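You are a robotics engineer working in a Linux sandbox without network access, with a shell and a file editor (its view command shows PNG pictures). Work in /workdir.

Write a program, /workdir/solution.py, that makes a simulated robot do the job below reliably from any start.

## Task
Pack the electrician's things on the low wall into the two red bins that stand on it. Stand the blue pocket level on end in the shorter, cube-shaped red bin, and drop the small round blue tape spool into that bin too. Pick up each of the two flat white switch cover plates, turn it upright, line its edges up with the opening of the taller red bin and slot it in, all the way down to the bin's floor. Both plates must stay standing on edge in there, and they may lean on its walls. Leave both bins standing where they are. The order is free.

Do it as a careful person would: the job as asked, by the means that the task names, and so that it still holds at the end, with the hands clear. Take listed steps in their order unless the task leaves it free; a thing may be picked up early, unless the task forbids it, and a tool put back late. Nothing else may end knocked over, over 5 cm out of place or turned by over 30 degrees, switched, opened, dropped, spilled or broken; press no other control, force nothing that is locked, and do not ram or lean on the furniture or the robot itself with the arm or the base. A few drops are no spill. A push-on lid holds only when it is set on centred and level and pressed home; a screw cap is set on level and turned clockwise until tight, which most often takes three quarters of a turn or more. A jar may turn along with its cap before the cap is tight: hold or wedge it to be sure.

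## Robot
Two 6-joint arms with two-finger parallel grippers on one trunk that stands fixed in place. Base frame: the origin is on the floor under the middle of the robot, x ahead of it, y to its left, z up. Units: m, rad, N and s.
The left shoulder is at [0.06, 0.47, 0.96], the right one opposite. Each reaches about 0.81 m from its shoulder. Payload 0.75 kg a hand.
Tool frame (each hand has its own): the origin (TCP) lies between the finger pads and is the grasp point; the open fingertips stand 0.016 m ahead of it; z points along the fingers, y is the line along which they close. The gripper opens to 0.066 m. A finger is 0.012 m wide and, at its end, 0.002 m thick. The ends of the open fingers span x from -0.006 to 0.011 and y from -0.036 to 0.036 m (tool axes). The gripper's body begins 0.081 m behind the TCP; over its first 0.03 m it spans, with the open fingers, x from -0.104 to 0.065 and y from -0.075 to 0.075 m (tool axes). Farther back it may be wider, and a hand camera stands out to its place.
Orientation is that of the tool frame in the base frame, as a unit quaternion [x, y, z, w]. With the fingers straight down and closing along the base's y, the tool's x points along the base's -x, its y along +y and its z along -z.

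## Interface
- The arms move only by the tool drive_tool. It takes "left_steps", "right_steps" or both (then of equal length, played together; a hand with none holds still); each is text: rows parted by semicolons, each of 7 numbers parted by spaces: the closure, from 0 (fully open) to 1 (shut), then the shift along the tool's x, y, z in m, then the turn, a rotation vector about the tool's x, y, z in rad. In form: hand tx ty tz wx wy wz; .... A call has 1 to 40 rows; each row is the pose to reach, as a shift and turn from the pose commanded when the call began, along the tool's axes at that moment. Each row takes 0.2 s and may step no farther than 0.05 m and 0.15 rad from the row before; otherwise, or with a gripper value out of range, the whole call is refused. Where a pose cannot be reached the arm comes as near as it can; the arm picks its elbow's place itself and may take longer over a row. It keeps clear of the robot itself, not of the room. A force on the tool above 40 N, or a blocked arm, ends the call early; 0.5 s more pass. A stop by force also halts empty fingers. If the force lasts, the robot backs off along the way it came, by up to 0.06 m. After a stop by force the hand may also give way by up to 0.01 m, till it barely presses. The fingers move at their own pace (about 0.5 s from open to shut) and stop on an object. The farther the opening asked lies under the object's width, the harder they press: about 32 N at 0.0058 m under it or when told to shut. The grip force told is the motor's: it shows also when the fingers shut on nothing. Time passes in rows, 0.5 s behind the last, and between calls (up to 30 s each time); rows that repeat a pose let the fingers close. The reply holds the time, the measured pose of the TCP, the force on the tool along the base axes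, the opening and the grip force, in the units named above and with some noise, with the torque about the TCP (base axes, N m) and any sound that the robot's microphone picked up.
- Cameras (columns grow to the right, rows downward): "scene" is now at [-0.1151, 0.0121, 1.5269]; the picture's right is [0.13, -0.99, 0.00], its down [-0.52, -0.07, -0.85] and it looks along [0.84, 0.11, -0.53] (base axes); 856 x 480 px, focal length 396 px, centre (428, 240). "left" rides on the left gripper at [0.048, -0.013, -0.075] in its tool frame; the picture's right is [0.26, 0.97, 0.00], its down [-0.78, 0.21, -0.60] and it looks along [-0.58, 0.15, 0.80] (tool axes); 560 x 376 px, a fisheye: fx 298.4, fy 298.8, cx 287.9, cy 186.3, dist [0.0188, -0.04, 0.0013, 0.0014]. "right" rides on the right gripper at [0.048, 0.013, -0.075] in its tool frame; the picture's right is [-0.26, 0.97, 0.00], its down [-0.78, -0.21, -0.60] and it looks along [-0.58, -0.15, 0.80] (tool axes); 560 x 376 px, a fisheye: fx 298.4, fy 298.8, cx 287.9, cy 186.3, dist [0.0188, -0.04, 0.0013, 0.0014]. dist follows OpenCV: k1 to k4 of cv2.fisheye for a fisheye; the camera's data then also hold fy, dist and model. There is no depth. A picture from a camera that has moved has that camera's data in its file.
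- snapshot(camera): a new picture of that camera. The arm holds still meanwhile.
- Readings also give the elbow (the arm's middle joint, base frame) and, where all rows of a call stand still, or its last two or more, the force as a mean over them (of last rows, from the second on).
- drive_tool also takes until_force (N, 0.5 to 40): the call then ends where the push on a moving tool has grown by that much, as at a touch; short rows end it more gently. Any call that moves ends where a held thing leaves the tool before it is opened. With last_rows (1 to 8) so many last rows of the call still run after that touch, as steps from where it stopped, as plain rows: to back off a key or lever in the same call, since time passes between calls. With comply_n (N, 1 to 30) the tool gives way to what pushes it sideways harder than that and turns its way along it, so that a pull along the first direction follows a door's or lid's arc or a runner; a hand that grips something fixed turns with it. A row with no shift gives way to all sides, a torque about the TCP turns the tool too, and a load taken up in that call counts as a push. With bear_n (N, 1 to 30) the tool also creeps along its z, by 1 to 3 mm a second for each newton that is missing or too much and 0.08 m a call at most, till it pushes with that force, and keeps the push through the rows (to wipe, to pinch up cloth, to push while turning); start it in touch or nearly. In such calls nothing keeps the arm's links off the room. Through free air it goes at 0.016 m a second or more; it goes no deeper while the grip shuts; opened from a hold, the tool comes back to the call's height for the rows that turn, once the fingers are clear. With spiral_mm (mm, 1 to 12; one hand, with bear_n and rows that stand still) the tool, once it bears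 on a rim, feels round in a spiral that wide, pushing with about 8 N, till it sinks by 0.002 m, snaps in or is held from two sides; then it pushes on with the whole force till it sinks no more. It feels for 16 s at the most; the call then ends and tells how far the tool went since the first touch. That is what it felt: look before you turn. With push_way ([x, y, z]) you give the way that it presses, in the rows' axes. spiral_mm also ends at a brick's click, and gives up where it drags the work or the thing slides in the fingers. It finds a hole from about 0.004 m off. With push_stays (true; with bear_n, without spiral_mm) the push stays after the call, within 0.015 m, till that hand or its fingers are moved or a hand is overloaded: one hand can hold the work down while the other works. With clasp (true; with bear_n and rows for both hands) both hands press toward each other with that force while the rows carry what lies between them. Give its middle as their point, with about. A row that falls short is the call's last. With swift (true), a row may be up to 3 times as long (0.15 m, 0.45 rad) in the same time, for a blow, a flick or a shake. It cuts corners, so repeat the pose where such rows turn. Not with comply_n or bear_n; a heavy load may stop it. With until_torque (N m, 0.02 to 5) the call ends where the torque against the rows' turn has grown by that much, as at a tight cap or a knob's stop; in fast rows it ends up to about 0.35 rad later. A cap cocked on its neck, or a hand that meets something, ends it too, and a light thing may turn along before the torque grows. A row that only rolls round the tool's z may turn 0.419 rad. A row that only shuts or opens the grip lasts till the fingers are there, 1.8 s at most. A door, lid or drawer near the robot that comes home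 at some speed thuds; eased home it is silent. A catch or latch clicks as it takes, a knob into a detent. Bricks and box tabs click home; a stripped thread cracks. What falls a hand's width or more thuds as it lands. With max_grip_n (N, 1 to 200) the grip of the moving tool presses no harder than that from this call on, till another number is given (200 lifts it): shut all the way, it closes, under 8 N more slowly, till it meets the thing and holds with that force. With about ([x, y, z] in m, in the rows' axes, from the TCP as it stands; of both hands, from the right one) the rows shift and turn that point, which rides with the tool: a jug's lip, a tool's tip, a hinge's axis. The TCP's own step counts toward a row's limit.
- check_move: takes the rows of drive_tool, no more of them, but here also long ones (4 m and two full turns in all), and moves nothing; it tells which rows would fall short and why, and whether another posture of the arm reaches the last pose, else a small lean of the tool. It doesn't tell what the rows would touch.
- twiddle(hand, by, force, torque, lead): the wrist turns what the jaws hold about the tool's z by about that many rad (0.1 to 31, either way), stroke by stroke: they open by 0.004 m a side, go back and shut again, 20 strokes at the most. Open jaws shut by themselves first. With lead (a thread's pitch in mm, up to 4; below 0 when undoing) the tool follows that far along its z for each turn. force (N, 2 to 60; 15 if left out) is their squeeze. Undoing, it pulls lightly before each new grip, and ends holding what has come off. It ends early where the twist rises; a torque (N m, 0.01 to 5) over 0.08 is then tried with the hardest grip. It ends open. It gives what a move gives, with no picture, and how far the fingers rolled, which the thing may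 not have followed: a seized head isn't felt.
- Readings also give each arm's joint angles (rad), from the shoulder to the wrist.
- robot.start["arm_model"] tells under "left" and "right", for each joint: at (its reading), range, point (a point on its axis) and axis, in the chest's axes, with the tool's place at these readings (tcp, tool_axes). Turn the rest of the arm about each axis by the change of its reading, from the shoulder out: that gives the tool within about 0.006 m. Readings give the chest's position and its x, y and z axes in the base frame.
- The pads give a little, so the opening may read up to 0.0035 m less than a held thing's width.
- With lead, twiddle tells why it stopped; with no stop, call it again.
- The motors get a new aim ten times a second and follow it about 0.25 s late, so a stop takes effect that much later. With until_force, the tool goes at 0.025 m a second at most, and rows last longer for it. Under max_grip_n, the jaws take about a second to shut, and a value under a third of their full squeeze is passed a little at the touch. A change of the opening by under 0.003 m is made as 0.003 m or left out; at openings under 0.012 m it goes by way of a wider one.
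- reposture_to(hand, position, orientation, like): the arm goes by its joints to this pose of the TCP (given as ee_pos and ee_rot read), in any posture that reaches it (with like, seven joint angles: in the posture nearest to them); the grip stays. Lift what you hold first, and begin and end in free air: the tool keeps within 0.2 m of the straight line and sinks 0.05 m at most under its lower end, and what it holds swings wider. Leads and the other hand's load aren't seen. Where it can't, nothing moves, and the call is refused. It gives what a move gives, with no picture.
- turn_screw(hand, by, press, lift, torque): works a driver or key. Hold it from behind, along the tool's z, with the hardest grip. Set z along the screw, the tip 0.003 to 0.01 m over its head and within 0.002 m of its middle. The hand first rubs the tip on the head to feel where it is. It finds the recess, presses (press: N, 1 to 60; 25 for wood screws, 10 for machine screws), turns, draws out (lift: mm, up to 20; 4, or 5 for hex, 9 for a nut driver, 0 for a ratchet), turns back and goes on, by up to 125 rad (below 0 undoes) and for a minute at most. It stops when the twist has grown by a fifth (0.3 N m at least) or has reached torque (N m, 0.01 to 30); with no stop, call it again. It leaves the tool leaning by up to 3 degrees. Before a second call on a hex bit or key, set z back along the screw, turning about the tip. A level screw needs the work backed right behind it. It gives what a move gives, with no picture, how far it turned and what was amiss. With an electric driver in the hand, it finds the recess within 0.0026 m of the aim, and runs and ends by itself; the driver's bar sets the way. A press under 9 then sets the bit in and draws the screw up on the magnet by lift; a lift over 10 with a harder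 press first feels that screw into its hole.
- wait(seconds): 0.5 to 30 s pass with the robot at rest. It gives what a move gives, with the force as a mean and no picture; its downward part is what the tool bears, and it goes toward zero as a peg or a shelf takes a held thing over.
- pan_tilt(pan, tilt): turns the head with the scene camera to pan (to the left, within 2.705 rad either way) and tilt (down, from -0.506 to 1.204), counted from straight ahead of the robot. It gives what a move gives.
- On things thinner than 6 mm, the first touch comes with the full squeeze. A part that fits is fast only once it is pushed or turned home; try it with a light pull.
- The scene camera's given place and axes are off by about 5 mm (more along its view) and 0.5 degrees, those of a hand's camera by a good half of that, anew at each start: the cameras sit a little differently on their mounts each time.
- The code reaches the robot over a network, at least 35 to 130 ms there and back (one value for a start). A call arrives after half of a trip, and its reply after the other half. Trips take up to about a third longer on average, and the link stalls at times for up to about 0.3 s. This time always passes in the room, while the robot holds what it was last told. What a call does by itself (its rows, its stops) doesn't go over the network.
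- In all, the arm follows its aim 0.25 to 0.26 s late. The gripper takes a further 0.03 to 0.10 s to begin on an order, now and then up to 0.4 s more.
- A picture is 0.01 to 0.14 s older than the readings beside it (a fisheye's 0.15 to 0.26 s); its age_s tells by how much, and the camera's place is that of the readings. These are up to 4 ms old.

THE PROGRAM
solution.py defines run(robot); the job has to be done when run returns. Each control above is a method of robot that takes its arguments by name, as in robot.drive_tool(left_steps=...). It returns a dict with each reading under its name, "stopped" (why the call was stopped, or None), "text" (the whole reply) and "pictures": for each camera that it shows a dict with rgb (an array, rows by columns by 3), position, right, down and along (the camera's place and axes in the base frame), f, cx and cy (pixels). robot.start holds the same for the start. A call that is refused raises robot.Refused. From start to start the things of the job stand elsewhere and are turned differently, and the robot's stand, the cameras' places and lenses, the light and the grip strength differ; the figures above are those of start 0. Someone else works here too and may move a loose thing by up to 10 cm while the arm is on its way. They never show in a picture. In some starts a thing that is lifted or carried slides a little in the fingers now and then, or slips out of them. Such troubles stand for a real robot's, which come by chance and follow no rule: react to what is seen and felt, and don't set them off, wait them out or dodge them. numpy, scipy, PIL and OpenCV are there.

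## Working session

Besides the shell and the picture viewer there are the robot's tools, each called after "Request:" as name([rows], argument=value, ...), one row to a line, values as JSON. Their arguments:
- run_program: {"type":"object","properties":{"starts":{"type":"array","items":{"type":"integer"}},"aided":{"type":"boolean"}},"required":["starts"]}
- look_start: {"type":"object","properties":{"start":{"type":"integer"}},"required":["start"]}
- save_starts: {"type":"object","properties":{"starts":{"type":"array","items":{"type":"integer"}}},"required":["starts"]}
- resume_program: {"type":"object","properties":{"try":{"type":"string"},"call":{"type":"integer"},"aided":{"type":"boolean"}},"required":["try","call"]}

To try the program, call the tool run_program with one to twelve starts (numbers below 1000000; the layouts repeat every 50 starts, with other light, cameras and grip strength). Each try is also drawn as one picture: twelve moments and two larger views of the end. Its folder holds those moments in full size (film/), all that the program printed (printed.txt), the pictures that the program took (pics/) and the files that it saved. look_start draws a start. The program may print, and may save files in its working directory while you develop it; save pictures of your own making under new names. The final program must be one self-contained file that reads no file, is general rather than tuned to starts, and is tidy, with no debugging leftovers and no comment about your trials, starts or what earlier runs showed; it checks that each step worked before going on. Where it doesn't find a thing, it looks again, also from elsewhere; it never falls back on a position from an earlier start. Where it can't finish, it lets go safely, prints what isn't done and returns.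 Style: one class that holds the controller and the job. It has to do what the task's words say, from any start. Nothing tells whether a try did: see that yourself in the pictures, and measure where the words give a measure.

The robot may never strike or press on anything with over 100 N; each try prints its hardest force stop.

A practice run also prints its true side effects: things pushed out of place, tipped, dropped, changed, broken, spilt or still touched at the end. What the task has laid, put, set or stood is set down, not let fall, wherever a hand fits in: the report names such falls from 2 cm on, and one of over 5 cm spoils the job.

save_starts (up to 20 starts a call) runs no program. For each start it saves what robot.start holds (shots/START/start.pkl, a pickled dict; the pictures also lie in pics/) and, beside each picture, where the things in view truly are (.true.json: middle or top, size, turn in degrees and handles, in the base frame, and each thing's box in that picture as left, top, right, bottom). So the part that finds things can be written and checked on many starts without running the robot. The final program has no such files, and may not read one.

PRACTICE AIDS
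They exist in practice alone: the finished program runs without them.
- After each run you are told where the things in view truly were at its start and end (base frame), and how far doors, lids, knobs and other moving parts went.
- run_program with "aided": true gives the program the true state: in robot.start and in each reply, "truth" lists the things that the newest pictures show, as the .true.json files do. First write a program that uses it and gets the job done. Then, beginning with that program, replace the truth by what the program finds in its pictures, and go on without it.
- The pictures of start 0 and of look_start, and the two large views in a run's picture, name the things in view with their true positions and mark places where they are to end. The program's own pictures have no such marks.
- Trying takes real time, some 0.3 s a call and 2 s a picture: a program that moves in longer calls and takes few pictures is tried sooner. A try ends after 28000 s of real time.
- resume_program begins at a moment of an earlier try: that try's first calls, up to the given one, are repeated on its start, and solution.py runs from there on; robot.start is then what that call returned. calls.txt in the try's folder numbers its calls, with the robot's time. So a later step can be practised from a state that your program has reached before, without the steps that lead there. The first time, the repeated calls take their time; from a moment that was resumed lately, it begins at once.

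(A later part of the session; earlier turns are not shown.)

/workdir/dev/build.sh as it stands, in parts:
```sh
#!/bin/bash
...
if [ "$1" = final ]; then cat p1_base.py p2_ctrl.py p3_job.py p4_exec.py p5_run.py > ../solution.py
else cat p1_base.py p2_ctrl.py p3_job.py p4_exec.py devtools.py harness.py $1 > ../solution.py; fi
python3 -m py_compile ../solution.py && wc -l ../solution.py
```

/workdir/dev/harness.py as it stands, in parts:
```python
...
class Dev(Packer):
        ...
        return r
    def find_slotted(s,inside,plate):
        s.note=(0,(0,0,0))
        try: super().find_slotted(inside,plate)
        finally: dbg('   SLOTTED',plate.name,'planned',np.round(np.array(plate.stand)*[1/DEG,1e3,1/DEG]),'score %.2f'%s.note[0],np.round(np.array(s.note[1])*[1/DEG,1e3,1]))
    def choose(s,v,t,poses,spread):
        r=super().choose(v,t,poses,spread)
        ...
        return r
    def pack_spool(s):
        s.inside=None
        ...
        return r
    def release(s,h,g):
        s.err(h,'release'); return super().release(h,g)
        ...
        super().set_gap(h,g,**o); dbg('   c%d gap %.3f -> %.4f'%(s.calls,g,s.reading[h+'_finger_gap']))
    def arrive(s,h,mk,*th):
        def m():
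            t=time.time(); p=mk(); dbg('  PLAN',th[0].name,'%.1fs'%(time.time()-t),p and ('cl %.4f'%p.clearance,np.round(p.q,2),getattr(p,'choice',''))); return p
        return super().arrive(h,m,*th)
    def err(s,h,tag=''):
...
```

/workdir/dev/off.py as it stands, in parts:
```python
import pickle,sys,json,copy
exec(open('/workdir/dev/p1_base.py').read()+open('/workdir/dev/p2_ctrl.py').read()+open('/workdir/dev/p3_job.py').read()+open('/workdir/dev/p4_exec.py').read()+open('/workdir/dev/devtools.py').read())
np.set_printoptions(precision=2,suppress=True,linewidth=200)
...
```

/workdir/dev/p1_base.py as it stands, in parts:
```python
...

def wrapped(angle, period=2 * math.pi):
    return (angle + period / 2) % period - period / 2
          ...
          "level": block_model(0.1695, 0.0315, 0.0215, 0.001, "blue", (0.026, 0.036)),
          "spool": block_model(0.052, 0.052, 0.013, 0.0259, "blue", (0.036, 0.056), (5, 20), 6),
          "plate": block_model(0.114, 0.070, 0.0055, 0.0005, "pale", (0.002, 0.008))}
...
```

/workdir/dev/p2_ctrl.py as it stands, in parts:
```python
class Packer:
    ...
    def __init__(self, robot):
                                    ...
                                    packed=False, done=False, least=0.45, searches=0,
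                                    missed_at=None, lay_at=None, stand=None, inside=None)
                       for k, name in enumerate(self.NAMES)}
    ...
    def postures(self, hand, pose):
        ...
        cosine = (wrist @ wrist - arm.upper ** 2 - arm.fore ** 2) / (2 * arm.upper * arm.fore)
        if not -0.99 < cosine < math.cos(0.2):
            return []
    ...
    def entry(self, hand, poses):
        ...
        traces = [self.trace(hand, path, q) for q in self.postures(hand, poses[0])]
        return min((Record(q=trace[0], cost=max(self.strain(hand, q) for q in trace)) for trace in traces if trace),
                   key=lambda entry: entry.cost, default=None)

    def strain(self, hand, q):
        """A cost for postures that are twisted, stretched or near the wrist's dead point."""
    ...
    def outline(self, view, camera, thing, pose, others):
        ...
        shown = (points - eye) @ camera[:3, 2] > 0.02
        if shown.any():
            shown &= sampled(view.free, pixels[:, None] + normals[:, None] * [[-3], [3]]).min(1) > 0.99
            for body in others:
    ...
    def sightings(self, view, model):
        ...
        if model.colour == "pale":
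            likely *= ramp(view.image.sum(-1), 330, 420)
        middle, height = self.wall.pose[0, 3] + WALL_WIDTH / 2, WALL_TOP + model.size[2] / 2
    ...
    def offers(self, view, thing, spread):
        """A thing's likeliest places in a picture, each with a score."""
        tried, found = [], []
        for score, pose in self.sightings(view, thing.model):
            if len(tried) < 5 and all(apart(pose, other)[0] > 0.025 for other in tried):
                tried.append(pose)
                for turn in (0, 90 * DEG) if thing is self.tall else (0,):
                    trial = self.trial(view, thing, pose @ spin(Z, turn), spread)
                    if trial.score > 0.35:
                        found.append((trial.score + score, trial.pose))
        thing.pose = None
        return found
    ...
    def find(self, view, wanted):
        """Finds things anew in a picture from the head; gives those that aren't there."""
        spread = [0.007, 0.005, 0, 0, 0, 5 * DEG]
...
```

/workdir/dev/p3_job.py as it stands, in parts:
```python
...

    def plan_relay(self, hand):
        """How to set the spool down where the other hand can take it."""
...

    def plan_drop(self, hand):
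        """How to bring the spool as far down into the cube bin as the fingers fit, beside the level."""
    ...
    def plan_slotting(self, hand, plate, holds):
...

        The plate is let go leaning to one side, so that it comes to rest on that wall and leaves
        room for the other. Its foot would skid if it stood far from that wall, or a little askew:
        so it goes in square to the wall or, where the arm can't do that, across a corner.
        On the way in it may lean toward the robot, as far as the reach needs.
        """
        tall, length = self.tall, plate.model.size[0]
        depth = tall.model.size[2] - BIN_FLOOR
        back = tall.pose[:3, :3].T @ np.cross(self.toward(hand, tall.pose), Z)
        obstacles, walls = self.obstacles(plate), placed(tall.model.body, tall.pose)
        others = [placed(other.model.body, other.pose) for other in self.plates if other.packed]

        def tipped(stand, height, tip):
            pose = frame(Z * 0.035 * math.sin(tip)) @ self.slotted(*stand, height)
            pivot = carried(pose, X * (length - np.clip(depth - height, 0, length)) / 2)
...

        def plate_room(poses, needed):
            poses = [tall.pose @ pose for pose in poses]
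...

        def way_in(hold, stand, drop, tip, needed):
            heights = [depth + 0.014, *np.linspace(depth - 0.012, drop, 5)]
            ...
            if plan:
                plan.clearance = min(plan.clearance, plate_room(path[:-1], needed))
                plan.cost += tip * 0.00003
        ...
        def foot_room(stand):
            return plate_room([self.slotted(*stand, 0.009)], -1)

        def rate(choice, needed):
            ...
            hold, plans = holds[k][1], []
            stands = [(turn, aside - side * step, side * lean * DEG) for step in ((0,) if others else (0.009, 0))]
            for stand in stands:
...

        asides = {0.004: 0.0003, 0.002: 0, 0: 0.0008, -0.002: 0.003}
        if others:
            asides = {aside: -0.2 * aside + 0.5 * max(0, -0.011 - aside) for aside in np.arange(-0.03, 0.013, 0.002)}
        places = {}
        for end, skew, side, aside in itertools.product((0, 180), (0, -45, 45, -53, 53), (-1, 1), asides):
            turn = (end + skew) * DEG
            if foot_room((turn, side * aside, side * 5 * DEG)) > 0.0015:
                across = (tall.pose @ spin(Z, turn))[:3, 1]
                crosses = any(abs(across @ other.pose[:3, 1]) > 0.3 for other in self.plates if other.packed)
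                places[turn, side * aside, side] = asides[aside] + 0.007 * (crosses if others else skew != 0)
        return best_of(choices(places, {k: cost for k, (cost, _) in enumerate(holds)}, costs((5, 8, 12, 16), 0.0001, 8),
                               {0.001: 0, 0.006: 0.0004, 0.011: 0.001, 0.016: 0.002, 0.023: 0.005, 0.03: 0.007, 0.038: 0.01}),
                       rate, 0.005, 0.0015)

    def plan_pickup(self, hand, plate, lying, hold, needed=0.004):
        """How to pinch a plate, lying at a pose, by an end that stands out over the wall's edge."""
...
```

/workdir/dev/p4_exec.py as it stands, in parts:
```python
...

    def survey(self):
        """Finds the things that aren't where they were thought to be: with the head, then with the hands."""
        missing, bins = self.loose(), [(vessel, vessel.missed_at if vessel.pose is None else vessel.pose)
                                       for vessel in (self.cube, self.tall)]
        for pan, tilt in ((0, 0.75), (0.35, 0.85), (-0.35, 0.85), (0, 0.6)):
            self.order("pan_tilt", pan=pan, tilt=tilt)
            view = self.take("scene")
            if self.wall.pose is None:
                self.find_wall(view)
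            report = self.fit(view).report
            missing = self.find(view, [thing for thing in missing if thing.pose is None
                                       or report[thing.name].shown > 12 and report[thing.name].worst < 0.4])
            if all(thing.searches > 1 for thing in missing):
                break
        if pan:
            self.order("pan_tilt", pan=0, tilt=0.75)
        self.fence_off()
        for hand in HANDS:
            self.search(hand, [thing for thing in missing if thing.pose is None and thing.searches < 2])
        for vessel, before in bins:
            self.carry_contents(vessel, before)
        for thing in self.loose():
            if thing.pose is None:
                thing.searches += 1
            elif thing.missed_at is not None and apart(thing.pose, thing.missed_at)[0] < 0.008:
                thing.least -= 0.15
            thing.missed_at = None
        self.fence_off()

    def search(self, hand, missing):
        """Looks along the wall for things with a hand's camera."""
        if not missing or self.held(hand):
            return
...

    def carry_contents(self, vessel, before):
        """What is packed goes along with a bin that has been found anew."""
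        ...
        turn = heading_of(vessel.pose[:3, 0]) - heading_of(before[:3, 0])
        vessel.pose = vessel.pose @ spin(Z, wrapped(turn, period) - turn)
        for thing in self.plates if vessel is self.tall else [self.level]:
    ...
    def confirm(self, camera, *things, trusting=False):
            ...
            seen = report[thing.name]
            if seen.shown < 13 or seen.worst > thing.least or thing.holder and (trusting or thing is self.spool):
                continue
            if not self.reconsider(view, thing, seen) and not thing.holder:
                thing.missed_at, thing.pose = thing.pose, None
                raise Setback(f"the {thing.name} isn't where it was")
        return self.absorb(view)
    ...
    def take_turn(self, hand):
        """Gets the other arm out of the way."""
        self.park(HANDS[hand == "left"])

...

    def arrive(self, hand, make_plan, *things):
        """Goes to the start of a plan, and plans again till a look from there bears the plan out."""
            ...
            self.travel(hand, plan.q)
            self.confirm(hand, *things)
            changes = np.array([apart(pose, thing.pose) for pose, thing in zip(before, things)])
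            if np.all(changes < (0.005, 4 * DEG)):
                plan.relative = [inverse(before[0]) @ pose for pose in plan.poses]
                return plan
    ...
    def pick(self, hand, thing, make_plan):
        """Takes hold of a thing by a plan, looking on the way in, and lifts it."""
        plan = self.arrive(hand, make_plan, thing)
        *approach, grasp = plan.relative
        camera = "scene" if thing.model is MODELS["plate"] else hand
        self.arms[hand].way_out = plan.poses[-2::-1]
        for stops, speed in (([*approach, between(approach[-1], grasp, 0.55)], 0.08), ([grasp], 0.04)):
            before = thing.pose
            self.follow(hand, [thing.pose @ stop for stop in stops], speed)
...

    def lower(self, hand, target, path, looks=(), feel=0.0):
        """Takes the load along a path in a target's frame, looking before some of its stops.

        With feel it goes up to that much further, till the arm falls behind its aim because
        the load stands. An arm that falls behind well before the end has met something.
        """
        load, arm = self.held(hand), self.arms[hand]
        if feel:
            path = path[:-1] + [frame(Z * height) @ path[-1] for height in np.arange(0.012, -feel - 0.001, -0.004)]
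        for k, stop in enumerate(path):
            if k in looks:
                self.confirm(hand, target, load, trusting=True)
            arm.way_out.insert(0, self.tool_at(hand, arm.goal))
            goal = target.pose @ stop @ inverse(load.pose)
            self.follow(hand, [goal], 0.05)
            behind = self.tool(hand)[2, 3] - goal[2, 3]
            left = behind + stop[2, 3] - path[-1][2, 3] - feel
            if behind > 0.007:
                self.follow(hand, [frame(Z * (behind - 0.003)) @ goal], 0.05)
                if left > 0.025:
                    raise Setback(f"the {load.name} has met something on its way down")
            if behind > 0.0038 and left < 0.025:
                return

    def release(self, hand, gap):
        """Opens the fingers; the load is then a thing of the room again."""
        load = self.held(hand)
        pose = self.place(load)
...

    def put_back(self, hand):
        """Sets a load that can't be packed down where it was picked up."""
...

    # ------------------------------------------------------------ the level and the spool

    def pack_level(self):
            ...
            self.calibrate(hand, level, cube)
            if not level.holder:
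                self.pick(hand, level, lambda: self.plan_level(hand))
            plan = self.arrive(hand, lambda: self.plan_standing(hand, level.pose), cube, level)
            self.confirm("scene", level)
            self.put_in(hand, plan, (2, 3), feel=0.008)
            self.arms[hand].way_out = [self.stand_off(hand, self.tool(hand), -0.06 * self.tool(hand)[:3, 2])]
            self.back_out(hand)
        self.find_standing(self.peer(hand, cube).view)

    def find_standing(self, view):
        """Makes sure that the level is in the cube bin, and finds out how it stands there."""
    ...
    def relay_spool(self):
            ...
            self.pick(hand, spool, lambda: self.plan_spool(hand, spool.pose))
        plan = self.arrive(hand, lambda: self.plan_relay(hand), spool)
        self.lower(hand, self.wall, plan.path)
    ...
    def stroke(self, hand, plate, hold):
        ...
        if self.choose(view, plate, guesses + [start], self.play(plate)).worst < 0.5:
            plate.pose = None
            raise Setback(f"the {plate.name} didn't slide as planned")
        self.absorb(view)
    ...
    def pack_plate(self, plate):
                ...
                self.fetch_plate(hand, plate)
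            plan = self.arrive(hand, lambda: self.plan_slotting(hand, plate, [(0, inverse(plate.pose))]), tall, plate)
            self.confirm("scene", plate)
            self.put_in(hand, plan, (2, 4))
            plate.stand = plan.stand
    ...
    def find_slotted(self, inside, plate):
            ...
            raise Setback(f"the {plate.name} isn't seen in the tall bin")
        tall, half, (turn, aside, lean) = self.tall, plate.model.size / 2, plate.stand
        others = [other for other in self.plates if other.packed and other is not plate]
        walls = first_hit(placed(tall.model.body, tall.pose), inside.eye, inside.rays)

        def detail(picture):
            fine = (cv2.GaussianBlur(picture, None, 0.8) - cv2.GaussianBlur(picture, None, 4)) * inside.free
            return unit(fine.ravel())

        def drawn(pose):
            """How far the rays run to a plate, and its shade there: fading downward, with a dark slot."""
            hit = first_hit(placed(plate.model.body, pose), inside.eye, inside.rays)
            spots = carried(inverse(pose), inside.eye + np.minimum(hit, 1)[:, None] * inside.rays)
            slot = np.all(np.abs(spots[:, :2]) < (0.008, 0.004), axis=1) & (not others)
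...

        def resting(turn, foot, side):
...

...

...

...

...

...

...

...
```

```bash
cd /workdir/dev; mkdir -p bak; cp p?_*.py bak/; python3 - <<'EOF'
def sub(f,old,new,count=1):
    s=open(f).read(); assert old in s,(f,old); open(f,'w').write(s.replace(old,new,count))
def cut(f,a,b,new):
    s=open(f).read(); i=s.index(a); j=s.index(b,i); open(f,'w').write(s[:i]+new+s[j:])
# ---- p1
sub('p1_base.py','''          "spool": block_model''','''          "level on its side": block_model(0.1695, 0.0215, 0.0315, 0.001, "blue", (0.016, 0.025)),
          "spool": block_model''')
# ---- p2
f='p2_ctrl.py'
sub(f,'''missed_at=None, lay_at=None, stand=None, inside=None)''','''missed=False, was_at=None, lay_at=None, stand=None, inside=None)''')
sub(f,'cosine < math.cos(0.2):','cosine < math.cos(0.12):')
cut(f,'        return min((Record(q=trace[0]','    def strain','''        entries = [Record(q=trace[0], cost=max(self.strain(hand, q) for q in trace)) for trace in traces
                   if trace and min(q[2] for q in trace) > self.arms[hand].crook + 0.3]
        return min(entries, key=lambda entry: entry.cost, default=None)

''')
sub(f,'''        if shown.any():
            shown &= sampled''','''        if thing.model is MODELS["plate"] and not thing.holder:
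            shown &= unit(eye - pose[:3, 3])[2] > 0.35
        if shown.any():
            shown &= sampled''')
sub(f,'ramp(view.image.sum(-1), 330, 420)','ramp(view.image.sum(-1), 270, 360)')
sub(f,'''        tried, found = [], []
        for score, pose in self.sightings(view, thing.model):
            if len(tried) < 5 and all(apart(pose, other)[0] > 0.025 for other in tried):
                tried.append(pose)
                for turn in (0, 90 * DEG) if thing is self.tall else (0,):
                    trial = self.trial(view, thing, pose @ spin(Z, turn), spread)
                    if trial.score > 0.35:
                        found.append((trial.score + score, trial.pose))
''','''        spots, found = [], []
        for score, pose in self.sightings(view, thing.model):
            if len(spots) < 5 and all(apart(pose, other)[0] > 0.025 for _, other in spots):
                spots.append((score, pose))
        spots += [(0.4, other.was_at) for other in self.loose() if other.model is thing.model and other.was_at is not None]
        for (score, pose), turn in itertools.product(spots, (0, 90 * DEG) if thing is self.tall else (0,)):
            trial = self.trial(view, thing, pose @ spin(Z, turn), spread)
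            if trial.score > (0.35 if score > 0.4 else 0.5):
                found.append((trial.score + score, trial.pose))
''')
sub(f,'in a picture from the head; gives','in a picture; gives')
# ---- p3
f='p3_job.py'
cut(f,'    def plan_relay','    def plan_drop','''    def plan_laying(self, hand, insets, alongs, for_other=False):
        """How to lay the load flat on the wall, at the best of some places; if asked, within the other hand's reach."""
        load, things = self.held(hand), self.obstacles(wall=False)
        obstacles = joined([things, placed(WALL, frame(-Z * 0.009) @ self.wall.pose)])
        gap = min(FULL_GAP, self.reading[f"{hand}_finger_gap"] + 0.025)

        def rate(choice, needed):
            inset, along, swerve = choice
            spot = (self.wall.pose[0, 3] + inset, along, WALL_TOP + load.model.size[2] / 2)
            lying = frame(spot, Z * swerve * DEG) @ frame(turn=turn_of(load.lay_at))
            down = lying @ inverse(load.pose)
            poses = [self.stand_off(hand, down, Z * 0.04), down, self.stand_off(hand, down, -0.045 * down[:3, 2])]
            plan = self.passage(hand, poses, gap, obstacles, needed,
                                path=[inverse(self.wall.pose) @ pose @ load.pose for pose in poses[:2]])
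            pickup = plan and (self.plan_spool(other_hand(hand), frame(spot), needed) if for_other else plan)
            if pickup:
                plan.clearance = min(plan.clearance, pickup.clearance, room(load.model.body, [lying], things))
                plan.cost += pickup.cost
            return pickup and plan

        return best_of(choices(insets, alongs, costs(range(-45, 46, 15), 0.00002)), rate, 0.008, 0.002)

''')
cut(f,'        The plate is let go leaning','        def tipped','''        The plate is let go leaning to one side, so that it comes to rest on that wall and leaves
        room for the other. Its foot would skid if it stood far from that wall, or askew.
        On the way in it may lean toward the robot, as far as the reach needs.
        """
        tall, length = self.tall, plate.model.size[0]
        depth = tall.model.size[2] - BIN_FLOOR
        back = tall.pose[:3, :3].T @ np.cross(self.toward(hand, tall.pose), Z)
        obstacles, walls = self.obstacles(plate), placed(tall.model.body, tall.pose)
        first = next((other for other in self.plates if other.packed), None)
        taken = [placed(solid(first.model.skins[0] * [1, 1.3, 1]), first.pose)] if first else []
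        landing = 0.03 if first and slant_of(first.pose) > 30 * DEG else 0.009

''')
cut(f,'        def plate_room','        def way_in','''        def plate_room(pose):
            """The room round the plate; deep in the bin the tapered walls and the first plate may guide it."""
            body = placed(plate.model.body, tall.pose @ pose)
            guided = 0.0035 * ramp(pose[2, 3], 0.06, 0.01)
            return min([clearance(body, walls, 0.02) + guided] + [clearance(body, other, 0.02) + 0.0025 for other in taken])

''')
sub(f,'plate_room(path[:-1], needed))','*map(plate_room, path[:-1]))')
sub(f,'plate_room([self.slotted(*stand, 0.009)], -1)','plate_room(self.slotted(*stand, landing))')
sub(f,'((0,) if others else (0.009, 0))','((0,) if first else (0.009, 0))')
cut(f,'        asides = {0.004','    def plan_pickup','''        asides = {0.004: 0.0003, 0.002: 0, 0: 0.0008, -0.002: 0.003}
        if first:
            asides = {aside: -0.2 * aside + 0.5 * max(0, -0.011 - aside) for aside in np.arange(-0.034, 0.013, 0.002)}
        places = {}
        for quarters, side, aside in itertools.product(range(4), (-1, 1), asides):
            turn, narrow = quarters * math.pi / 2, quarters % 2
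            foot = side * (aside + narrow * (tall.model.size[0] - tall.model.size[1]) / 2)
            if foot_room((turn, foot, side * 5 * DEG)) > 0.0015:
                places[turn, foot, side] = asides[aside] + 0.005 * narrow
        drops = {0.001: 0, 0.006: 0.0004, 0.011: 0.001, 0.016: 0.002, 0.023: 0.005, 0.03: 0.007, 0.038: 0.01}
        return best_of(choices(places, {k: cost for k, (cost, _) in enumerate(holds)},
                               {5: 0.0008, 6.5: 0.0002, 8: 0, 12: 0.0004, 16: 0.0008},
                               {drop: cost for drop, cost in drops.items() if drop > landing - 0.01}), rate, 0.005, 0.0015)

''')
sub('p1_base.py','def wrapped(','''def slant_of(pose):
    """How far a thing's long axis is from upright."""
    return math.acos(min(1.0, abs(pose[2, 0])))


def other_hand(hand):
    return HANDS[hand == "left"]


def wrapped(''')
EOF
sed -i 's/rest=np.sign(lean)\*math.asin(((.0375 if abs(math.sin(turn))<.1 else .02)/rest=np.sign(lean)*math.asin(((.0375 if abs(math.sin(turn))<.1 else .0425)/' t13.py
(python3 t13.py p $(seq 0 14) > /tmp/p1.txt &  python3 t13.py p $(seq 15 29) > /tmp/p2.txt; wait); cat /tmp/p1.txt /tmp/p2.txt | tr '\n' ' ' | sed 's/== start/\n/g; s/  */ /g; s/slot [0-9.]*s//g; s/aside/a/g; s/lean/l/g; s/drop/d/g; s/rel yaw//g' | cut -c1-170
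```

```text
 0  72  D 0.609 skew 0 a 0 l 8 d 30 tip 16 cl 5.7 rest 19 hold 30  D 0.609 skew 0 a -10 l 8 d 16 tip 16 cl 5.1 rest 25 hold 30 
 1  85  D 0.586 skew 0 a 2 l 8 d 16 tip 16 cl 2.4 rest 18 hold 0  D 0.586 skew 0 a -8 l 8 d 6 tip 24 cl 5.7 rest 24 hold 0 
 2  -55  D 0.579 skew 0 a 2 l -5 d 11 tip 16 cl 4.8 rest -18 hold 15  D 0.579 skew 0 a -6 l -5 d 1 tip 16 cl 5.7 rest -22 hold 15 
 3  -15  D 0.624 skew 0 a 0 l 5 d 16 tip 16 cl 4.9 rest 19 hold 30  D 0.624 skew 0 a -8 l 5 d 1 tip 16 cl 5.4 rest 24 hold 30 
 4  67  D 0.555 skew 0 a 2 l -5 d 6 tip 16 cl 5.2 rest -18 hold 0  D 0.555 skew 0 a -6 l -6 d 1 tip 16 cl 5.3 rest -22 hold 0 
 5  82  D 0.618 skew -90 a 7 l 5 d 16 tip 16 cl 1.7 rest 18 hold 30  D 0.618 skew -90 a -3 l 6 d 16 tip 8 cl 2.5 rest 24 hold 45 
 6  -33  D 0.607 skew 0 a 0 l -5 d 16 tip 8 cl 4.9 rest -19 hold 30  D 0.607 skew 0 a -8 l -5 d 1 tip 8 cl 5.4 rest -24 hold 30 
 7  67  D 0.576 skew 0 a 2 l 5 d 11 tip 16 cl 4.8 rest 18 hold 15  D 0.576 skew 0 a -6 l 5 d 1 tip 16 cl 5.7 rest 22 hold 15 
 8  -58  D 0.642 skew 0 a 2 l -5 d 30 tip 16 cl 5.6 rest -18 hold 45  D 0.642 skew 0 a -10 l -6 d 16 tip 16 cl 3.9 rest -25 hold 45 
 9  -51  D 0.607 skew 0 a 0 l -5 d 16 tip 8 cl 4.9 rest -19 hold 30  D 0.607 skew 0 a -8 l -5 d 1 tip 16 cl 5.4 rest -24 hold 30 
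 10  55  D 0.608 skew 0 a 0 l 5 d 16 tip 16 cl 4.9 rest 19 hold 30  D 0.608 skew 0 a -8 l 5 d 1 tip 16 cl 5.4 rest 24 hold 30 
 11  40  D 0.656 skew 0 a 2 l 5 d 30 tip 8 cl 5.6 rest 18 hold 45  D 0.656 skew 0 a -8 l 5 d 16 tip 8 cl 5.5 rest 24 hold 45 
 12  85  D 0.648 skew -90 a 7 l 6 d 30 tip 8 cl 3.0 rest 18 hold 45  D 0.648 skew -90 a -3 l 6 d 16 tip 8 cl 2.5 rest 24 hold 45 
 13  -52  D 0.596 skew 0 a 2 l -5 d 11 tip 16 cl 4.8 rest -18 hold 15  D 0.596 skew 0 a -10 l -8 d 6 tip 16 cl 5.2 rest -25 hold 15 
 14  82  D 0.657 skew -90 a 7 l 5 d 23 tip 8 cl 1.7 rest 18 hold 45  D 0.657 skew -90 a -3 l 6 d 16 tip 8 cl 2.5 rest 24 hold 45 
 15  57  D 0.629 skew 0 a 2 l 5 d 30 tip 8 cl 5.6 rest 18 hold 45  D 0.629 skew 0 a -8 l 5 d 16 tip 16 cl 5.5 rest 24 hold 45 
 16  -15  D 0.614 skew 0 a 0 l 5 d 16 tip 16 cl 4.9 rest 19 hold 30  D 0.614 skew 0 a -8 l 5 d 1 tip 16 cl 5.4 rest 24 hold 30 
 17  -29  D 0.596 skew 0 a 2 l -5 d 11 tip 16 cl 4.8 rest -18 hold 15  D 0.596 skew 0 a -6 l -6 d 6 tip 16 cl 4.8 rest -22 hold 15 
 18  -48  D 0.618 skew 0 a 0 l -5 d 16 tip 16 cl 4.9 rest -19 hold 30  D 0.618 skew 0 a -8 l -5 d 1 tip 16 cl 5.4 rest -24 hold 30 
 19  -55  D 0.583 skew 0 a 2 l -5 d 11 tip 16 cl 4.8 rest -18 hold 15  D 0.583 skew 0 a -6 l -5 d 1 tip 16 cl 5.7 rest -22 hold 15 
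 20  66  D 0.623 skew 0 a 2 l 5 d 30 tip 16 cl 5.6 rest 18 hold 45  D 0.623 skew 0 a -10 l 6 d 16 tip 16 cl 3.9 rest 25 hold 45 
 21  13  D 0.583 skew 0 a 2 l 5 d 11 tip 16 cl 4.8 rest 18 hold 15  D 0.583 skew 0 a -8 l 5 d 1 tip 8 cl 5.4 rest 24 hold 30 
 22  76  D 0.605 skew 0 a 2 l 8 d 30 tip 16 cl 3.7 rest 18 hold 30  D 0.605 skew 0 a -10 l 8 d 16 tip 16 cl 5.1 rest 25 hold 30 
 23  49  D 0.565 skew 0 a 2 l 5 d 11 tip 8 cl 4.8 rest 18 hold 15  D 0.565 skew 0 a -4 l 6 d 1 tip 16 cl 4.6 rest 21 hold 0 
 24  1  D 0.579 skew -90 a 7 l -6 d 11 tip 16 cl 3.6 rest -18 hold 0  D 0.579 skew -90 a 1 l 8 d 6 tip 16 cl 3.4 rest 21 hold 0 
 25  7  D 0.583 skew 0 a 2 l -5 d 11 tip 16 cl 4.8 rest -18 hold 15  D 0.583 skew 0 a -6 l -5 d 6 tip 8 cl 5.0 rest -22 hold 30 
 26  -65  D 0.645 skew -90 a 5 l 5 d 11 tip 16 cl 1.7 rest 19 hold 30  D 0.645 skew -90 a -3 l 6 d 1 tip 16 cl 1.7 rest 24 hold 30 
 27  10  D 0.696 skew 0 a 2 l 5 d 30 tip 24 cl 5.6 rest 18 hold 45  D 0.696 skew 0 a -8 l 5 d 16 tip 16 cl 5.5 rest 24 hold 45 
 28  57  D 0.724 skew -90 a 9 l -6 d 38 tip 8 cl 2.6 rest -17 hold 60  D 0.724 skew -90 a 3 l -6 d 38 tip 8 cl 3.3 rest -20 hold 60 
 29  -88  D 0.680 skew -90 a 7 l -5 d 23 tip 16 cl 1.7 rest -18 hold 45  D 0.680 skew -90 a 1 l -5 d 16 tip 16 cl 1.7 rest -21 hold 45 
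```

```bash
cd /workdir/dev; cat > lean4.py <<'EOF'
exec(open('lean_sim.py').read().split("if __name__")[0])
rng=np.random.default_rng(0)
m,d=make(.195,.01)
def first(sk,a,l,h,n=40):
    r=[]
    for _ in range(n):
        mujoco.mj_resetData(m,d); e=rng.normal(size=10)
        lean,p,R=drop(m,d,0,pose((sk+1.5*e[0])*DEG,(a+1.3*e[1])*1e-3,(l+1.*e[2])*DEG,max(.5,h+e[3])*1e-3,e[4]*1e-3*(sk==0)),1.0); r.append(lean)
    r=np.array(r); return '%2.0f/%2.0f'%(100*np.mean(r>28),100*np.mean(r<4))
def second(sk,a,s,l,h,n=30):
    r=[]
    for _ in range(n):
        mujoco.mj_resetData(m,d); e=rng.normal(size=10)
        top=.0375 if sk==0 else .0425; a1=(a+e[0])*1e-3; l1=math.asin((top-a1)/.114)
        setp(d,0,pose(sk*DEG,a1,l1,.001)); mujoco.mj_step(m,d,100)
        drop(m,d,1,pose((sk+1.5*e[5])*DEG,a1-(s+1.5*e[6])*1e-3,(l+1.*e[7])*DEG,max(.5,h+e[8])*1e-3,e[9]*1e-3*(sk==0)),1.2)
        r.append([result(d,0)[0],result(d,1)[0]])
    r=np.array(r); return '%2.0f/%2.0f'%(100*np.mean(r.max(1)>28),100*np.mean(r[:,1]<4))
H=(2,11,16,23,30,38)
if sys.argv[1]=='1':
  for sk,off in ((0,0),(90,5)):
    for a in (-2,0,2,4):
      print(sk,'a',a,' || '.join(' '.join(first(sk,a+off,l,h) for h in H) for l in (5,8)))
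else:
  for sk,off in ((0,0),(90,5)):
   for a in (0,3):
    for s in (5,7,9,11):
      print(sk,'a',a,'s',s,' || '.join(' '.join(second(sk,a+off,s,l,h) for h in (2,6,16,30)) for l in (5,8)))
EOF
(python3 lean4.py 1 > /tmp/p1.txt & python3 lean4.py 2 > /tmp/p2.txt; wait); cat /tmp/p1.txt /tmp/p2.txt
```

```text
0 a -2  0/ 2  0/ 5  0/ 2  0/ 0  0/ 2  0/ 0 ||  0/ 0  0/ 0  0/ 0  0/ 0  0/ 0  0/ 0
0 a 0  0/ 0  0/ 2  0/ 0  0/ 2  0/ 0  0/ 2 ||  0/ 0  0/ 0  0/ 0  0/ 0  0/ 0  0/ 0
0 a 2  0/ 0  0/ 0  0/ 0  0/ 2  0/ 0  0/ 0 ||  0/ 0  0/ 0  0/ 0  0/ 0  0/ 0  0/ 0
0 a 4  0/ 2  0/ 5  0/ 2  0/ 0  0/ 0  0/ 2 ||  0/ 0  0/ 0  0/ 0  0/ 0  0/ 0  0/ 0
90 a -2  0/ 0  0/ 2  0/ 0  0/ 0  0/ 0  0/ 0 ||  0/ 0  0/ 0  0/ 0  0/ 0  0/ 0  0/ 0
90 a 0  0/ 0  0/ 2  0/ 0  0/ 0  0/ 0  0/ 0 ||  0/ 0  0/ 0  0/ 0  0/ 0  0/ 0  0/ 0
90 a 2  0/ 2  0/ 0  0/ 0  0/ 0  0/ 2  0/ 0 ||  0/ 0  0/ 0  0/ 0  0/ 0  0/ 0  0/ 0
90 a 4  0/ 0  0/ 0  0/ 0  0/ 5  0/ 0  0/ 0 ||  0/ 0  0/ 0  0/ 0  0/ 0  0/ 0  0/ 0
0 a 0 s 5  0/ 0  0/ 0  0/ 0  0/ 0 ||  0/ 0  0/ 0  0/ 0  3/ 0
0 a 0 s 7  0/ 3  0/ 0  0/ 0  0/ 0 ||  0/ 0  0/ 0  0/ 0  3/ 0
0 a 0 s 9  0/ 0  0/ 3  0/ 0  0/ 3 ||  0/ 0  0/ 0  0/ 0  0/ 0
0 a 0 s 11  0/ 7  0/ 0  0/ 0  0/ 0 ||  0/ 0  0/ 0  0/ 0  0/ 0
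0 a 3 s 5  0/ 0  0/ 0  0/ 0  0/ 0 ||  0/ 0  0/ 0  0/ 0  0/ 0
0 a 3 s 7  0/ 3  0/ 0  0/ 0  0/ 0 ||  0/ 0  0/ 0  0/ 0  0/ 0
0 a 3 s 9  0/ 0  0/ 0  0/ 3  0/ 0 ||  0/ 0  0/ 0  0/ 0  0/ 0
0 a 3 s 11  0/ 0  0/ 0  0/ 0  0/ 0 ||  0/ 0  0/ 0  0/ 0  0/ 0
90 a 0 s 5  0/ 0  0/ 3  0/ 0  0/ 0 ||  3/ 0  0/ 0  3/ 0 10/ 0
90 a 0 s 7  0/ 0  0/ 0  0/ 3  0/ 0 ||  0/ 0  0/ 0  0/ 0  0/ 0
90 a 0 s 9  0/ 7  0/ 0  0/ 3  0/ 0 ||  0/ 0  0/ 0  0/ 0  0/ 0
90 a 0 s 11  3/ 3  0/ 0  0/ 0  0/ 0 ||  0/ 0  0/ 0  0/ 0  0/ 0
90 a 3 s 5  0/ 3  0/ 0  0/ 0  0/ 0 ||  0/ 0  0/ 0  0/ 0  0/ 0
90 a 3 s 7  0/ 0  0/ 0  0/ 0  0/ 0 ||  0/ 0  0/ 0  0/ 0  0/ 0
90 a 3 s 9  0/ 7  0/ 3  0/ 3  0/ 0 ||  0/ 0  0/ 0  0/ 0  0/ 0
90 a 3 s 11  0/ 3  0/ 0  0/ 0  0/ 0 ||  0/ 0  0/ 0  0/ 0  0/ 0
```

```bash
cd /workdir/dev; cat > ed.py <<'EOF'
def sub(f,old,new,count=1):
    s=open(f).read(); assert old in s,(f,old); open(f,'w').write(s.replace(old,new,count))
def cut(f,a,b,new):
    s=open(f).read(); i=s.index(a); j=s.index(b,i) if b else len(s); open(f,'w').write(s[:i]+new+s[j:])
EOF
python3 - <<'EOF'
exec(open('ed.py').read())
f='p4_exec.py'
cut(f,'    def survey','    def search','''    def survey(self):
        """Finds the things that aren't where they were thought to be: with the head, then with the hands."""
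        missing = self.loose()
        for thing in missing:
            if thing.pose is not None:
                thing.was_at = thing.pose
        for pan, tilt in HEAD_TURNS:
            self.order("pan_tilt", pan=pan, tilt=tilt)
            view = self.take("scene")
            if self.wall.pose is None:
                self.find_wall(view)
            report = self.fit(view).report
            missing = self.find(view, [thing for thing in missing if thing.pose is None or (
                report[thing.name].worst < 0.4 if report[thing.name].shown > 12 else thing.missed)])
            if all(thing.searches > 1 for thing in missing):
                break
        if (pan, tilt) != HEAD_TURNS[0]:
            self.order("pan_tilt", pan=HEAD_TURNS[0][0], tilt=HEAD_TURNS[0][1])
        self.fence_off()
        for hand in HANDS:
            self.search(hand, [thing for thing in missing if thing.pose is None and thing.searches < 2])
        for thing in self.loose():
            thing.searches = 0 if thing.pose is not None else thing.searches + 1
            if thing.pose is not None and thing.was_at is not None:
                if thing.model.colour == "red":
                    self.carry_contents(thing)
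                if thing.missed and apart(thing.pose, thing.was_at)[0] < 0.008:
                    thing.least -= 0.15
            thing.missed = False
        self.fence_off()

''')
cut(f,'    def carry_contents','        vessel.pose = vessel.pose @ spin','''    def carry_contents(self, vessel):
        """What is packed goes along with a bin that has been found anew."""
        period = math.pi if vessel is self.tall else math.pi / 2
        turn = heading_of(vessel.pose[:3, 0]) - heading_of(vessel.was_at[:3, 0])
''')
sub(f,'''            if seen.shown < 13 or seen.worst > thing.least or thing.holder and (trusting or thing is self.spool):
                continue
            if not self.reconsider(view, thing, seen) and not thing.holder:
                thing.missed_at, thing.pose = thing.pose, None
''','''            if seen.shown < 13 or thing.holder and (trusting or thing is self.spool):
                continue
            doubtful = seen.worst < (0.6 if thing.holder else thing.least)
            if doubtful and not self.reconsider(view, thing, seen) and not thing.holder:
                thing.missed = True
''')
sub(f,'self.park(HANDS[hand == "left"])','self.park(other_hand(hand))')
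sub(f,'''            self.confirm(hand, *things)
            changes''','''            self.confirm(hand, *things)
            if second_look:
                self.confirm("scene", things[-1])
            changes''')
sub(f,'def arrive(self, hand, make_plan, *things):','def arrive(self, hand, make_plan, *things, second_look=False):')
sub(f,'''        plan = self.arrive(hand, make_plan, thing)
        *approach, grasp = plan.relative
        camera = "scene" if thing.model is MODELS["plate"] else hand
''','''        camera = "scene" if thing.model is MODELS["plate"] else hand
        plan = self.arrive(hand, make_plan, thing, second_look=camera != hand)
        *approach, grasp = plan.relative
''')
cut(f,'    def lower','    def release','''    def lower(self, hand, target, path, looks=(), feel=0.0):
        """Takes the load along a path in a target's frame, looking before some of its stops.

        With feel it goes up to that much further, till the arm falls behind its aim because
        the load stands. An arm that stays behind well before the end has met something.
        """
        load, arm, end = self.held(hand), self.arms[hand], path[-1][2, 3]
        if feel:
            path = path[:-1] + [frame(Z * height) @ path[-1] for height in np.arange(0.012, -feel - 0.001, -0.004)]
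        for k, stop in enumerate(path):
            if k in looks:
                self.confirm(hand, target, load, trusting=load is not self.level)
            arm.way_out.insert(0, self.tool_at(hand, arm.goal))
            goal = target.pose @ stop @ inverse(load.pose)
            self.follow(hand, [goal], 0.05)
            if stop[2, 3] > end + 0.01:
                self.settle(hand, 0.0038)
            behind = self.tool(hand)[2, 3] - goal[2, 3]
            left = behind + stop[2, 3] - end
            if behind > 0.007:
                self.follow(hand, [frame(Z * (behind - 0.003)) @ goal], 0.05)
                if left > 0.025:
                    raise Setback(f"the {load.name} has met something on its way down")
            if behind > 0.0038 and left < 0.025:
                return

''')
cut(f,'    def put_back','    # ------------------------------------------------------------ the level','''    def lay_down(self, hand, *places, **options):
        """Lays the load on the wall, at the best of some places."""
        load = self.held(hand)
        plan = self.arrive(hand, lambda: self.plan_laying(hand, *places, **options), load)
        self.lower(hand, self.wall, plan.path)
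        self.release(hand, plan.gap)
        spot = (*load.pose[:2, 3], WALL_TOP + load.model.size[2] / 2)
        self.put(load, frame(spot, Z * heading_of(load.pose[:3, 0])), self.play(load))
        self.arms[hand].way_out = plan.poses[-1:]
        self.back_out(hand)
        self.confirm(hand, load)

    def put_back(self, hand):
        """Lays a load that can't be packed now down about where it was picked up."""
        x, y = self.held(hand).lay_at[:2, 3]
        self.lay_down(hand, costs((0.022, 0.03, 0.042, 0.056, 0.07), 0.05, x - self.wall.pose[0, 3]),
                      costs(y + np.array([0, -0.015, 0.015, -0.04, 0.04, -0.08, 0.08]), 0.05, y))

''')
sub(f,'''            if not level.holder:
                self.pick(hand, level, lambda: self.plan_level(hand))
            plan = self.arrive(hand, lambda: self.plan_standing(hand, level.pose), cube, level)
            self.confirm("scene", level)
            self.put_in(hand, plan, (2, 3), feel=0.008)
''','''            if not level.holder:
                if level.lay_at is not None:
                    self.find_side(hand)
                self.pick(hand, level, lambda: self.plan_level(hand))
            plan = self.arrive(hand, lambda: self.plan_standing(hand, level.pose), cube, level, second_look=True)
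            self.put_in(hand, plan, (2, 3), feel=0.016)
''')
sub(f,'''    def find_standing''','''    def find_side(self, hand):
        """Finds out which of its sides the level lies on, once it has been handled."""
        level, found = self.level, []
        x, y, heading = *level.pose[:2, 3], heading_of(level.pose[:3, 0])
        self.travel(hand, self.viewpoint(hand, level.pose[:3, 3], 5, 0.2))
        view = self.take(hand)
        for level.model in MODELS["level"], MODELS["level on its side"]:
            lying = frame((x, y, WALL_TOP + level.model.size[2] / 2), Z * heading)
            found.append((self.trial(view, level, lying, self.play(level)), level.model))
        best, level.model = max(found, key=lambda pair: pair[0].score)
        self.put(level, best.pose, self.play(level))
        self.absorb(view)

    def find_standing''')
cut(f,'        plan = self.arrive(hand, lambda: self.plan_relay','    def pack_spool','''        self.lay_down(hand, costs((0.04, 0.055), 0.05, 0.055), costs(np.arange(-0.04, 0.13, 0.02), 0.01, 0.06),
                      for_other=True)

''')
sub(f,'''            plate.pose = None
            raise Setback(f"the {plate.name} didn't slide''','''            plate.missed = True
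            raise Setback(f"the {plate.name} didn't slide''')
sub(f,'''inverse(plate.pose))]), tall, plate)
            self.confirm("scene", plate)
''','''inverse(plate.pose))]), tall, plate,
                               second_look=True)
''')
cut(f,'        tall, half, (turn, aside, lean) = self.tall','    # ------------------------------------------------------------ the job','''        tall, half, (turn, aside, lean) = self.tall, plate.model.size / 2, plate.stand
        walls = first_hit(placed(tall.model.body, tall.pose), inside.eye, inside.rays)
        top = abs(spin(Z, turn)[:2, 1] @ tall.model.size[:2]) / 2 - BIN_WALL - 1.3 * half[2]
        top -= 2.1 * half[2] * all(other.packed for other in self.plates)

        def detail(picture):
            fine = cv2.GaussianBlur(picture, None, 0.8) - cv2.GaussianBlur(picture, None, 4)
            return unit((fine * inside.free).ravel())

        def resting(foot, side, skew):
            return self.slotted(turn + skew * DEG, foot, abs(side) * math.asin((side * top - foot) / (2 * half[0])))

        def drawn(pose):
            """How the plate would look: fading downward, with a dark slot."""
            hit = first_hit(placed(plate.model.body, pose), inside.eye, inside.rays)
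            spots = carried(inverse(pose), inside.eye + np.minimum(hit, 1)[:, None] * inside.rays)
            slot = np.all(np.abs(spots[:, :2]) < (0.008, 0.004), axis=1)
            return ((0.62 - 7 * spots[:, 0] - 1.3 * slot) * (hit < walls)).reshape(inside.free.shape)

        seen = detail(np.sqrt(inside.rgb[..., 1]))
        outcomes = choices(costs(np.arange(0.005 - top, top - 0.004, 0.0025), 2, aside),
                           costs((-1, 0, 1), 0.03, np.sign(lean)), costs((-3, 0, 3), 0.002))
        _, best = max(outcomes, key=lambda pair: seen @ detail(drawn(tall.pose @ resting(*pair[1]))) - pair[0])
        self.stow(plate, resting(*best))

''')
cut(f,'    def prepare','    def persist','''    def prepare(self):
        for hand in HANDS:
            self.swing(hand, self.parking(hand))
            self.sight_fingers(hand)
        self.survey()

    def recover(self):
        """Gets the hands out of tight places and finds out where the things are."""
        for hand in HANDS:
            load = self.held(hand)
            if load and not self.gripping(hand):
                load.pose = load.holder = None
            self.back_out(hand)
            if not self.held(hand):
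                if self.arms[hand].gap == 0:
                    self.set_gap(hand, FULL_GAP)
                self.park(hand)
        self.survey()
        if any(self.held(hand) and self.bin_for(self.held(hand)).pose is None for hand in HANDS):
            self.clear_hands()
            self.survey()

''')
sub(f,'''                if self.upset:
                    self.recover()
''','''                if self.upset and self.wall.pose is not None:
                    self.recover()
''')
sub(f,'''                return step()
            except''','''                step()
                return
            except''')
sub(f,'''                self.upset = True
        return None
''','''                self.upset = True
''')
cut(f,'    def work','','''    def work(self):
        """The level goes in before the spool, which would lie in its way; the plate nearer to its bin before the other."""
        self.persist(self.prepare, 3)
        for last_round in (False, True):
            plates = sorted(self.plates, key=lambda plate: math.inf if plate.pose is None else -plate.pose[1, 3])
            for thing in (self.level, self.spool, *plates):
                if not thing.done and (thing is not self.spool or self.level.done or last_round):
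                    self.persist(partial(self.pack, thing), 5)
                    self.persist(self.empty_hands, 3)
        self.persist(self.clear_hands, 3)
        for thing in (self.level, self.spool, *self.plates):
            if not (thing.done and thing.packed):
                print(f"Not done: the {thing.name} isn't packed.")
            elif thing is not self.spool and slant_of(thing.pose) > 30 * DEG:
                print(f"The {thing.name} is in its bin, but has come to lean by over 30 degrees.")
''')
sub('p1_base.py','WOOD = ','HEAD_TURNS = ((0, 0.75), (0.35, 0.85), (-0.35, 0.85), (0, 0.6))\nWOOD = ')
h='harness.py'
cut(h,'    def find_slotted','    def choose','''    def find_slotted(s,inside,plate):
        super().find_slotted(inside,plate); T=plate.inside
        tr=[carried(inverse(s.tall.pose),np.array(k['centre'])-np.array(b['centre'])+s.tall.pose[:3,3]) for k in s.true(inside.view) if 'plate' in k['name'] and k['centre'][2]>.9 for b in s.true(inside.view) if b['name']=='tall parts bin' and 'centre' in b]
        dbg('   SLOTTED',plate.name,'planned',np.round(np.array(plate.stand)*[1/DEG,1e3,1/DEG]),'est',np.round(T[:3,3]*1e3),'lean %.0f'%(slant_of(T)/DEG),'true',*[np.round(t*1e3) for t in tr])
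''')
sub(h,'def arrive(s,h,mk,*th):','def arrive(s,h,mk,*th,**o):')
sub(h,'super().arrive(h,m,*th)','super().arrive(h,m,*th,**o)')
EOF
cat > t29.py <<'EOF'
exec(open('off.py').read())
import glob,re
np.set_printoptions(precision=0,suppress=True,linewidth=200)
for run in sorted(sum([glob.glob(f'../runs/{a}*') for a in sys.argv[1:]],[])):
    ns=[int(n) for n in re.findall(r'TRUTH v(\d+) \[\(\'switch',open(run+'/debug.txt').read())]; run=run.split('/')[-1]; L=load(run)
    for n in ns:
        P,v=at(L,n); ps=[p for p in P.plates if p.packed]
        if not ps: continue
        prev=[r for r in L['views'] if r['n']==n-1][0]; p=[p for p in ps if prev['things'][p.name][1]]
        if not p: continue
        p=p[0]
        if abs(wrapped(p.stand[0],math.pi/2))>.1: continue
        P.take=lambda c:v; P.set_gap=lambda *a:0; P.travel=lambda *a:0; P.viewpoint=lambda *a:0
        s=P.peer('right',P.tall); t0=time.time(); P.find_slotted(s,p); T=p.inside; tl=truthlist(v)
        tr=[carried(inverse(P.tall.pose),np.array(k['centre'])-np.array(b['centre'])+P.tall.pose[:3,3]) for k in tl if 'plate' in k['name'] and k['centre'][2]>.9 for b in tl if b['name']=='tall parts bin' and 'centre' in b]
        print(run[4:],n,'%.1fs'%(time.time()-t0),'est',T[:3,3]*1e3,'lean %.0f'%(slant_of(T)/DEG),'true',*[t*1e3 for t in tr])
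EOF
./build.sh x4.py; python3 t29.py 020 021
```

```text
1925 ../solution.py
start1 42 0.2s est [ 0. 24. -8.] lean 14 true [ 0. 24. -7.]
start1 63 0.2s est [-1. 19. -8.] lean 13 true [ 0. 24. -7.] [-4. 18. -7.]
start3 61 0.2s est [  0. -22.  -9.] lean 15 true [ -0. -22.  -7.]
start3 74 0.2s est [  1. -13. -10.] lean 19 true [ -0. -22.  -7.] [  4. -12.  -8.]
start10 64 0.2s est [ 0.  8. -6.] lean 0 true [-5.  8. -6.]
start10 89 0.2s est [ -1. -13. -10.] lean 19 true [ -4.  -5. -15.] [ -3.   2. -15.]
start11 58 0.2s est [ 0. 33. -6.] lean 0 true [ 0. 19. -8.]
start11 83 0.2s est [ 0. 14. -9.] lean 18 true [ 1. 21. -8.] [-2. 13. -8.]
start13 48 0.2s est [  1.  19. -10.] lean 19 true [ 3. 18. -9.]
start13 69 0.2s est [  0.  13. -10.] lean 19 true [ 2. 20. -8.] [-0. 14. -8.]
start2 46 0.3s est [ 0. 21. -9.] lean 17 true [-1. 22. -7.]
start2 67 0.2s est [ 0. 18. -8.] lean 14 true [-1. 22. -8.] [-2. 16. -8.]
start5 57 0.2s est [  0.  -5. -13.] lean 27 true [  2.  -5. -15.] [  2.   1. -15.]
start6 52 0.2s est [ 1. 20. -9.] lean 18 true [ 1. 20. -8.]
start6 80 0.2s est [ 1. 14. -9.] lean 18 true [ 2. 19. -8.] [ 3. 13. -8.]
start7 56 0.3s est [-1. 21. -9.] lean 16 true [-2. 22. -8.]
start7 77 0.2s est [-1. 16. -9.] lean 16 true [-2. 21. -8.] [-6. 14. -8.]
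start8 42 0.3s est [ 0. 20. -9.] lean 18 true [-2. 19. -8.]
start8 63 0.2s est [  0.  12. -10.] lean 21 true [-1. 20. -8.] [ 0. 13. -8.]
start9 44 0.2s est [  0.  19. -10.] lean 19 true [-0. 19. -8.]
start9 57 0.2s est [ -1.  12. -10.] lean 21 true [ 0. 19. -8.] [-5. 12. -9.]
```

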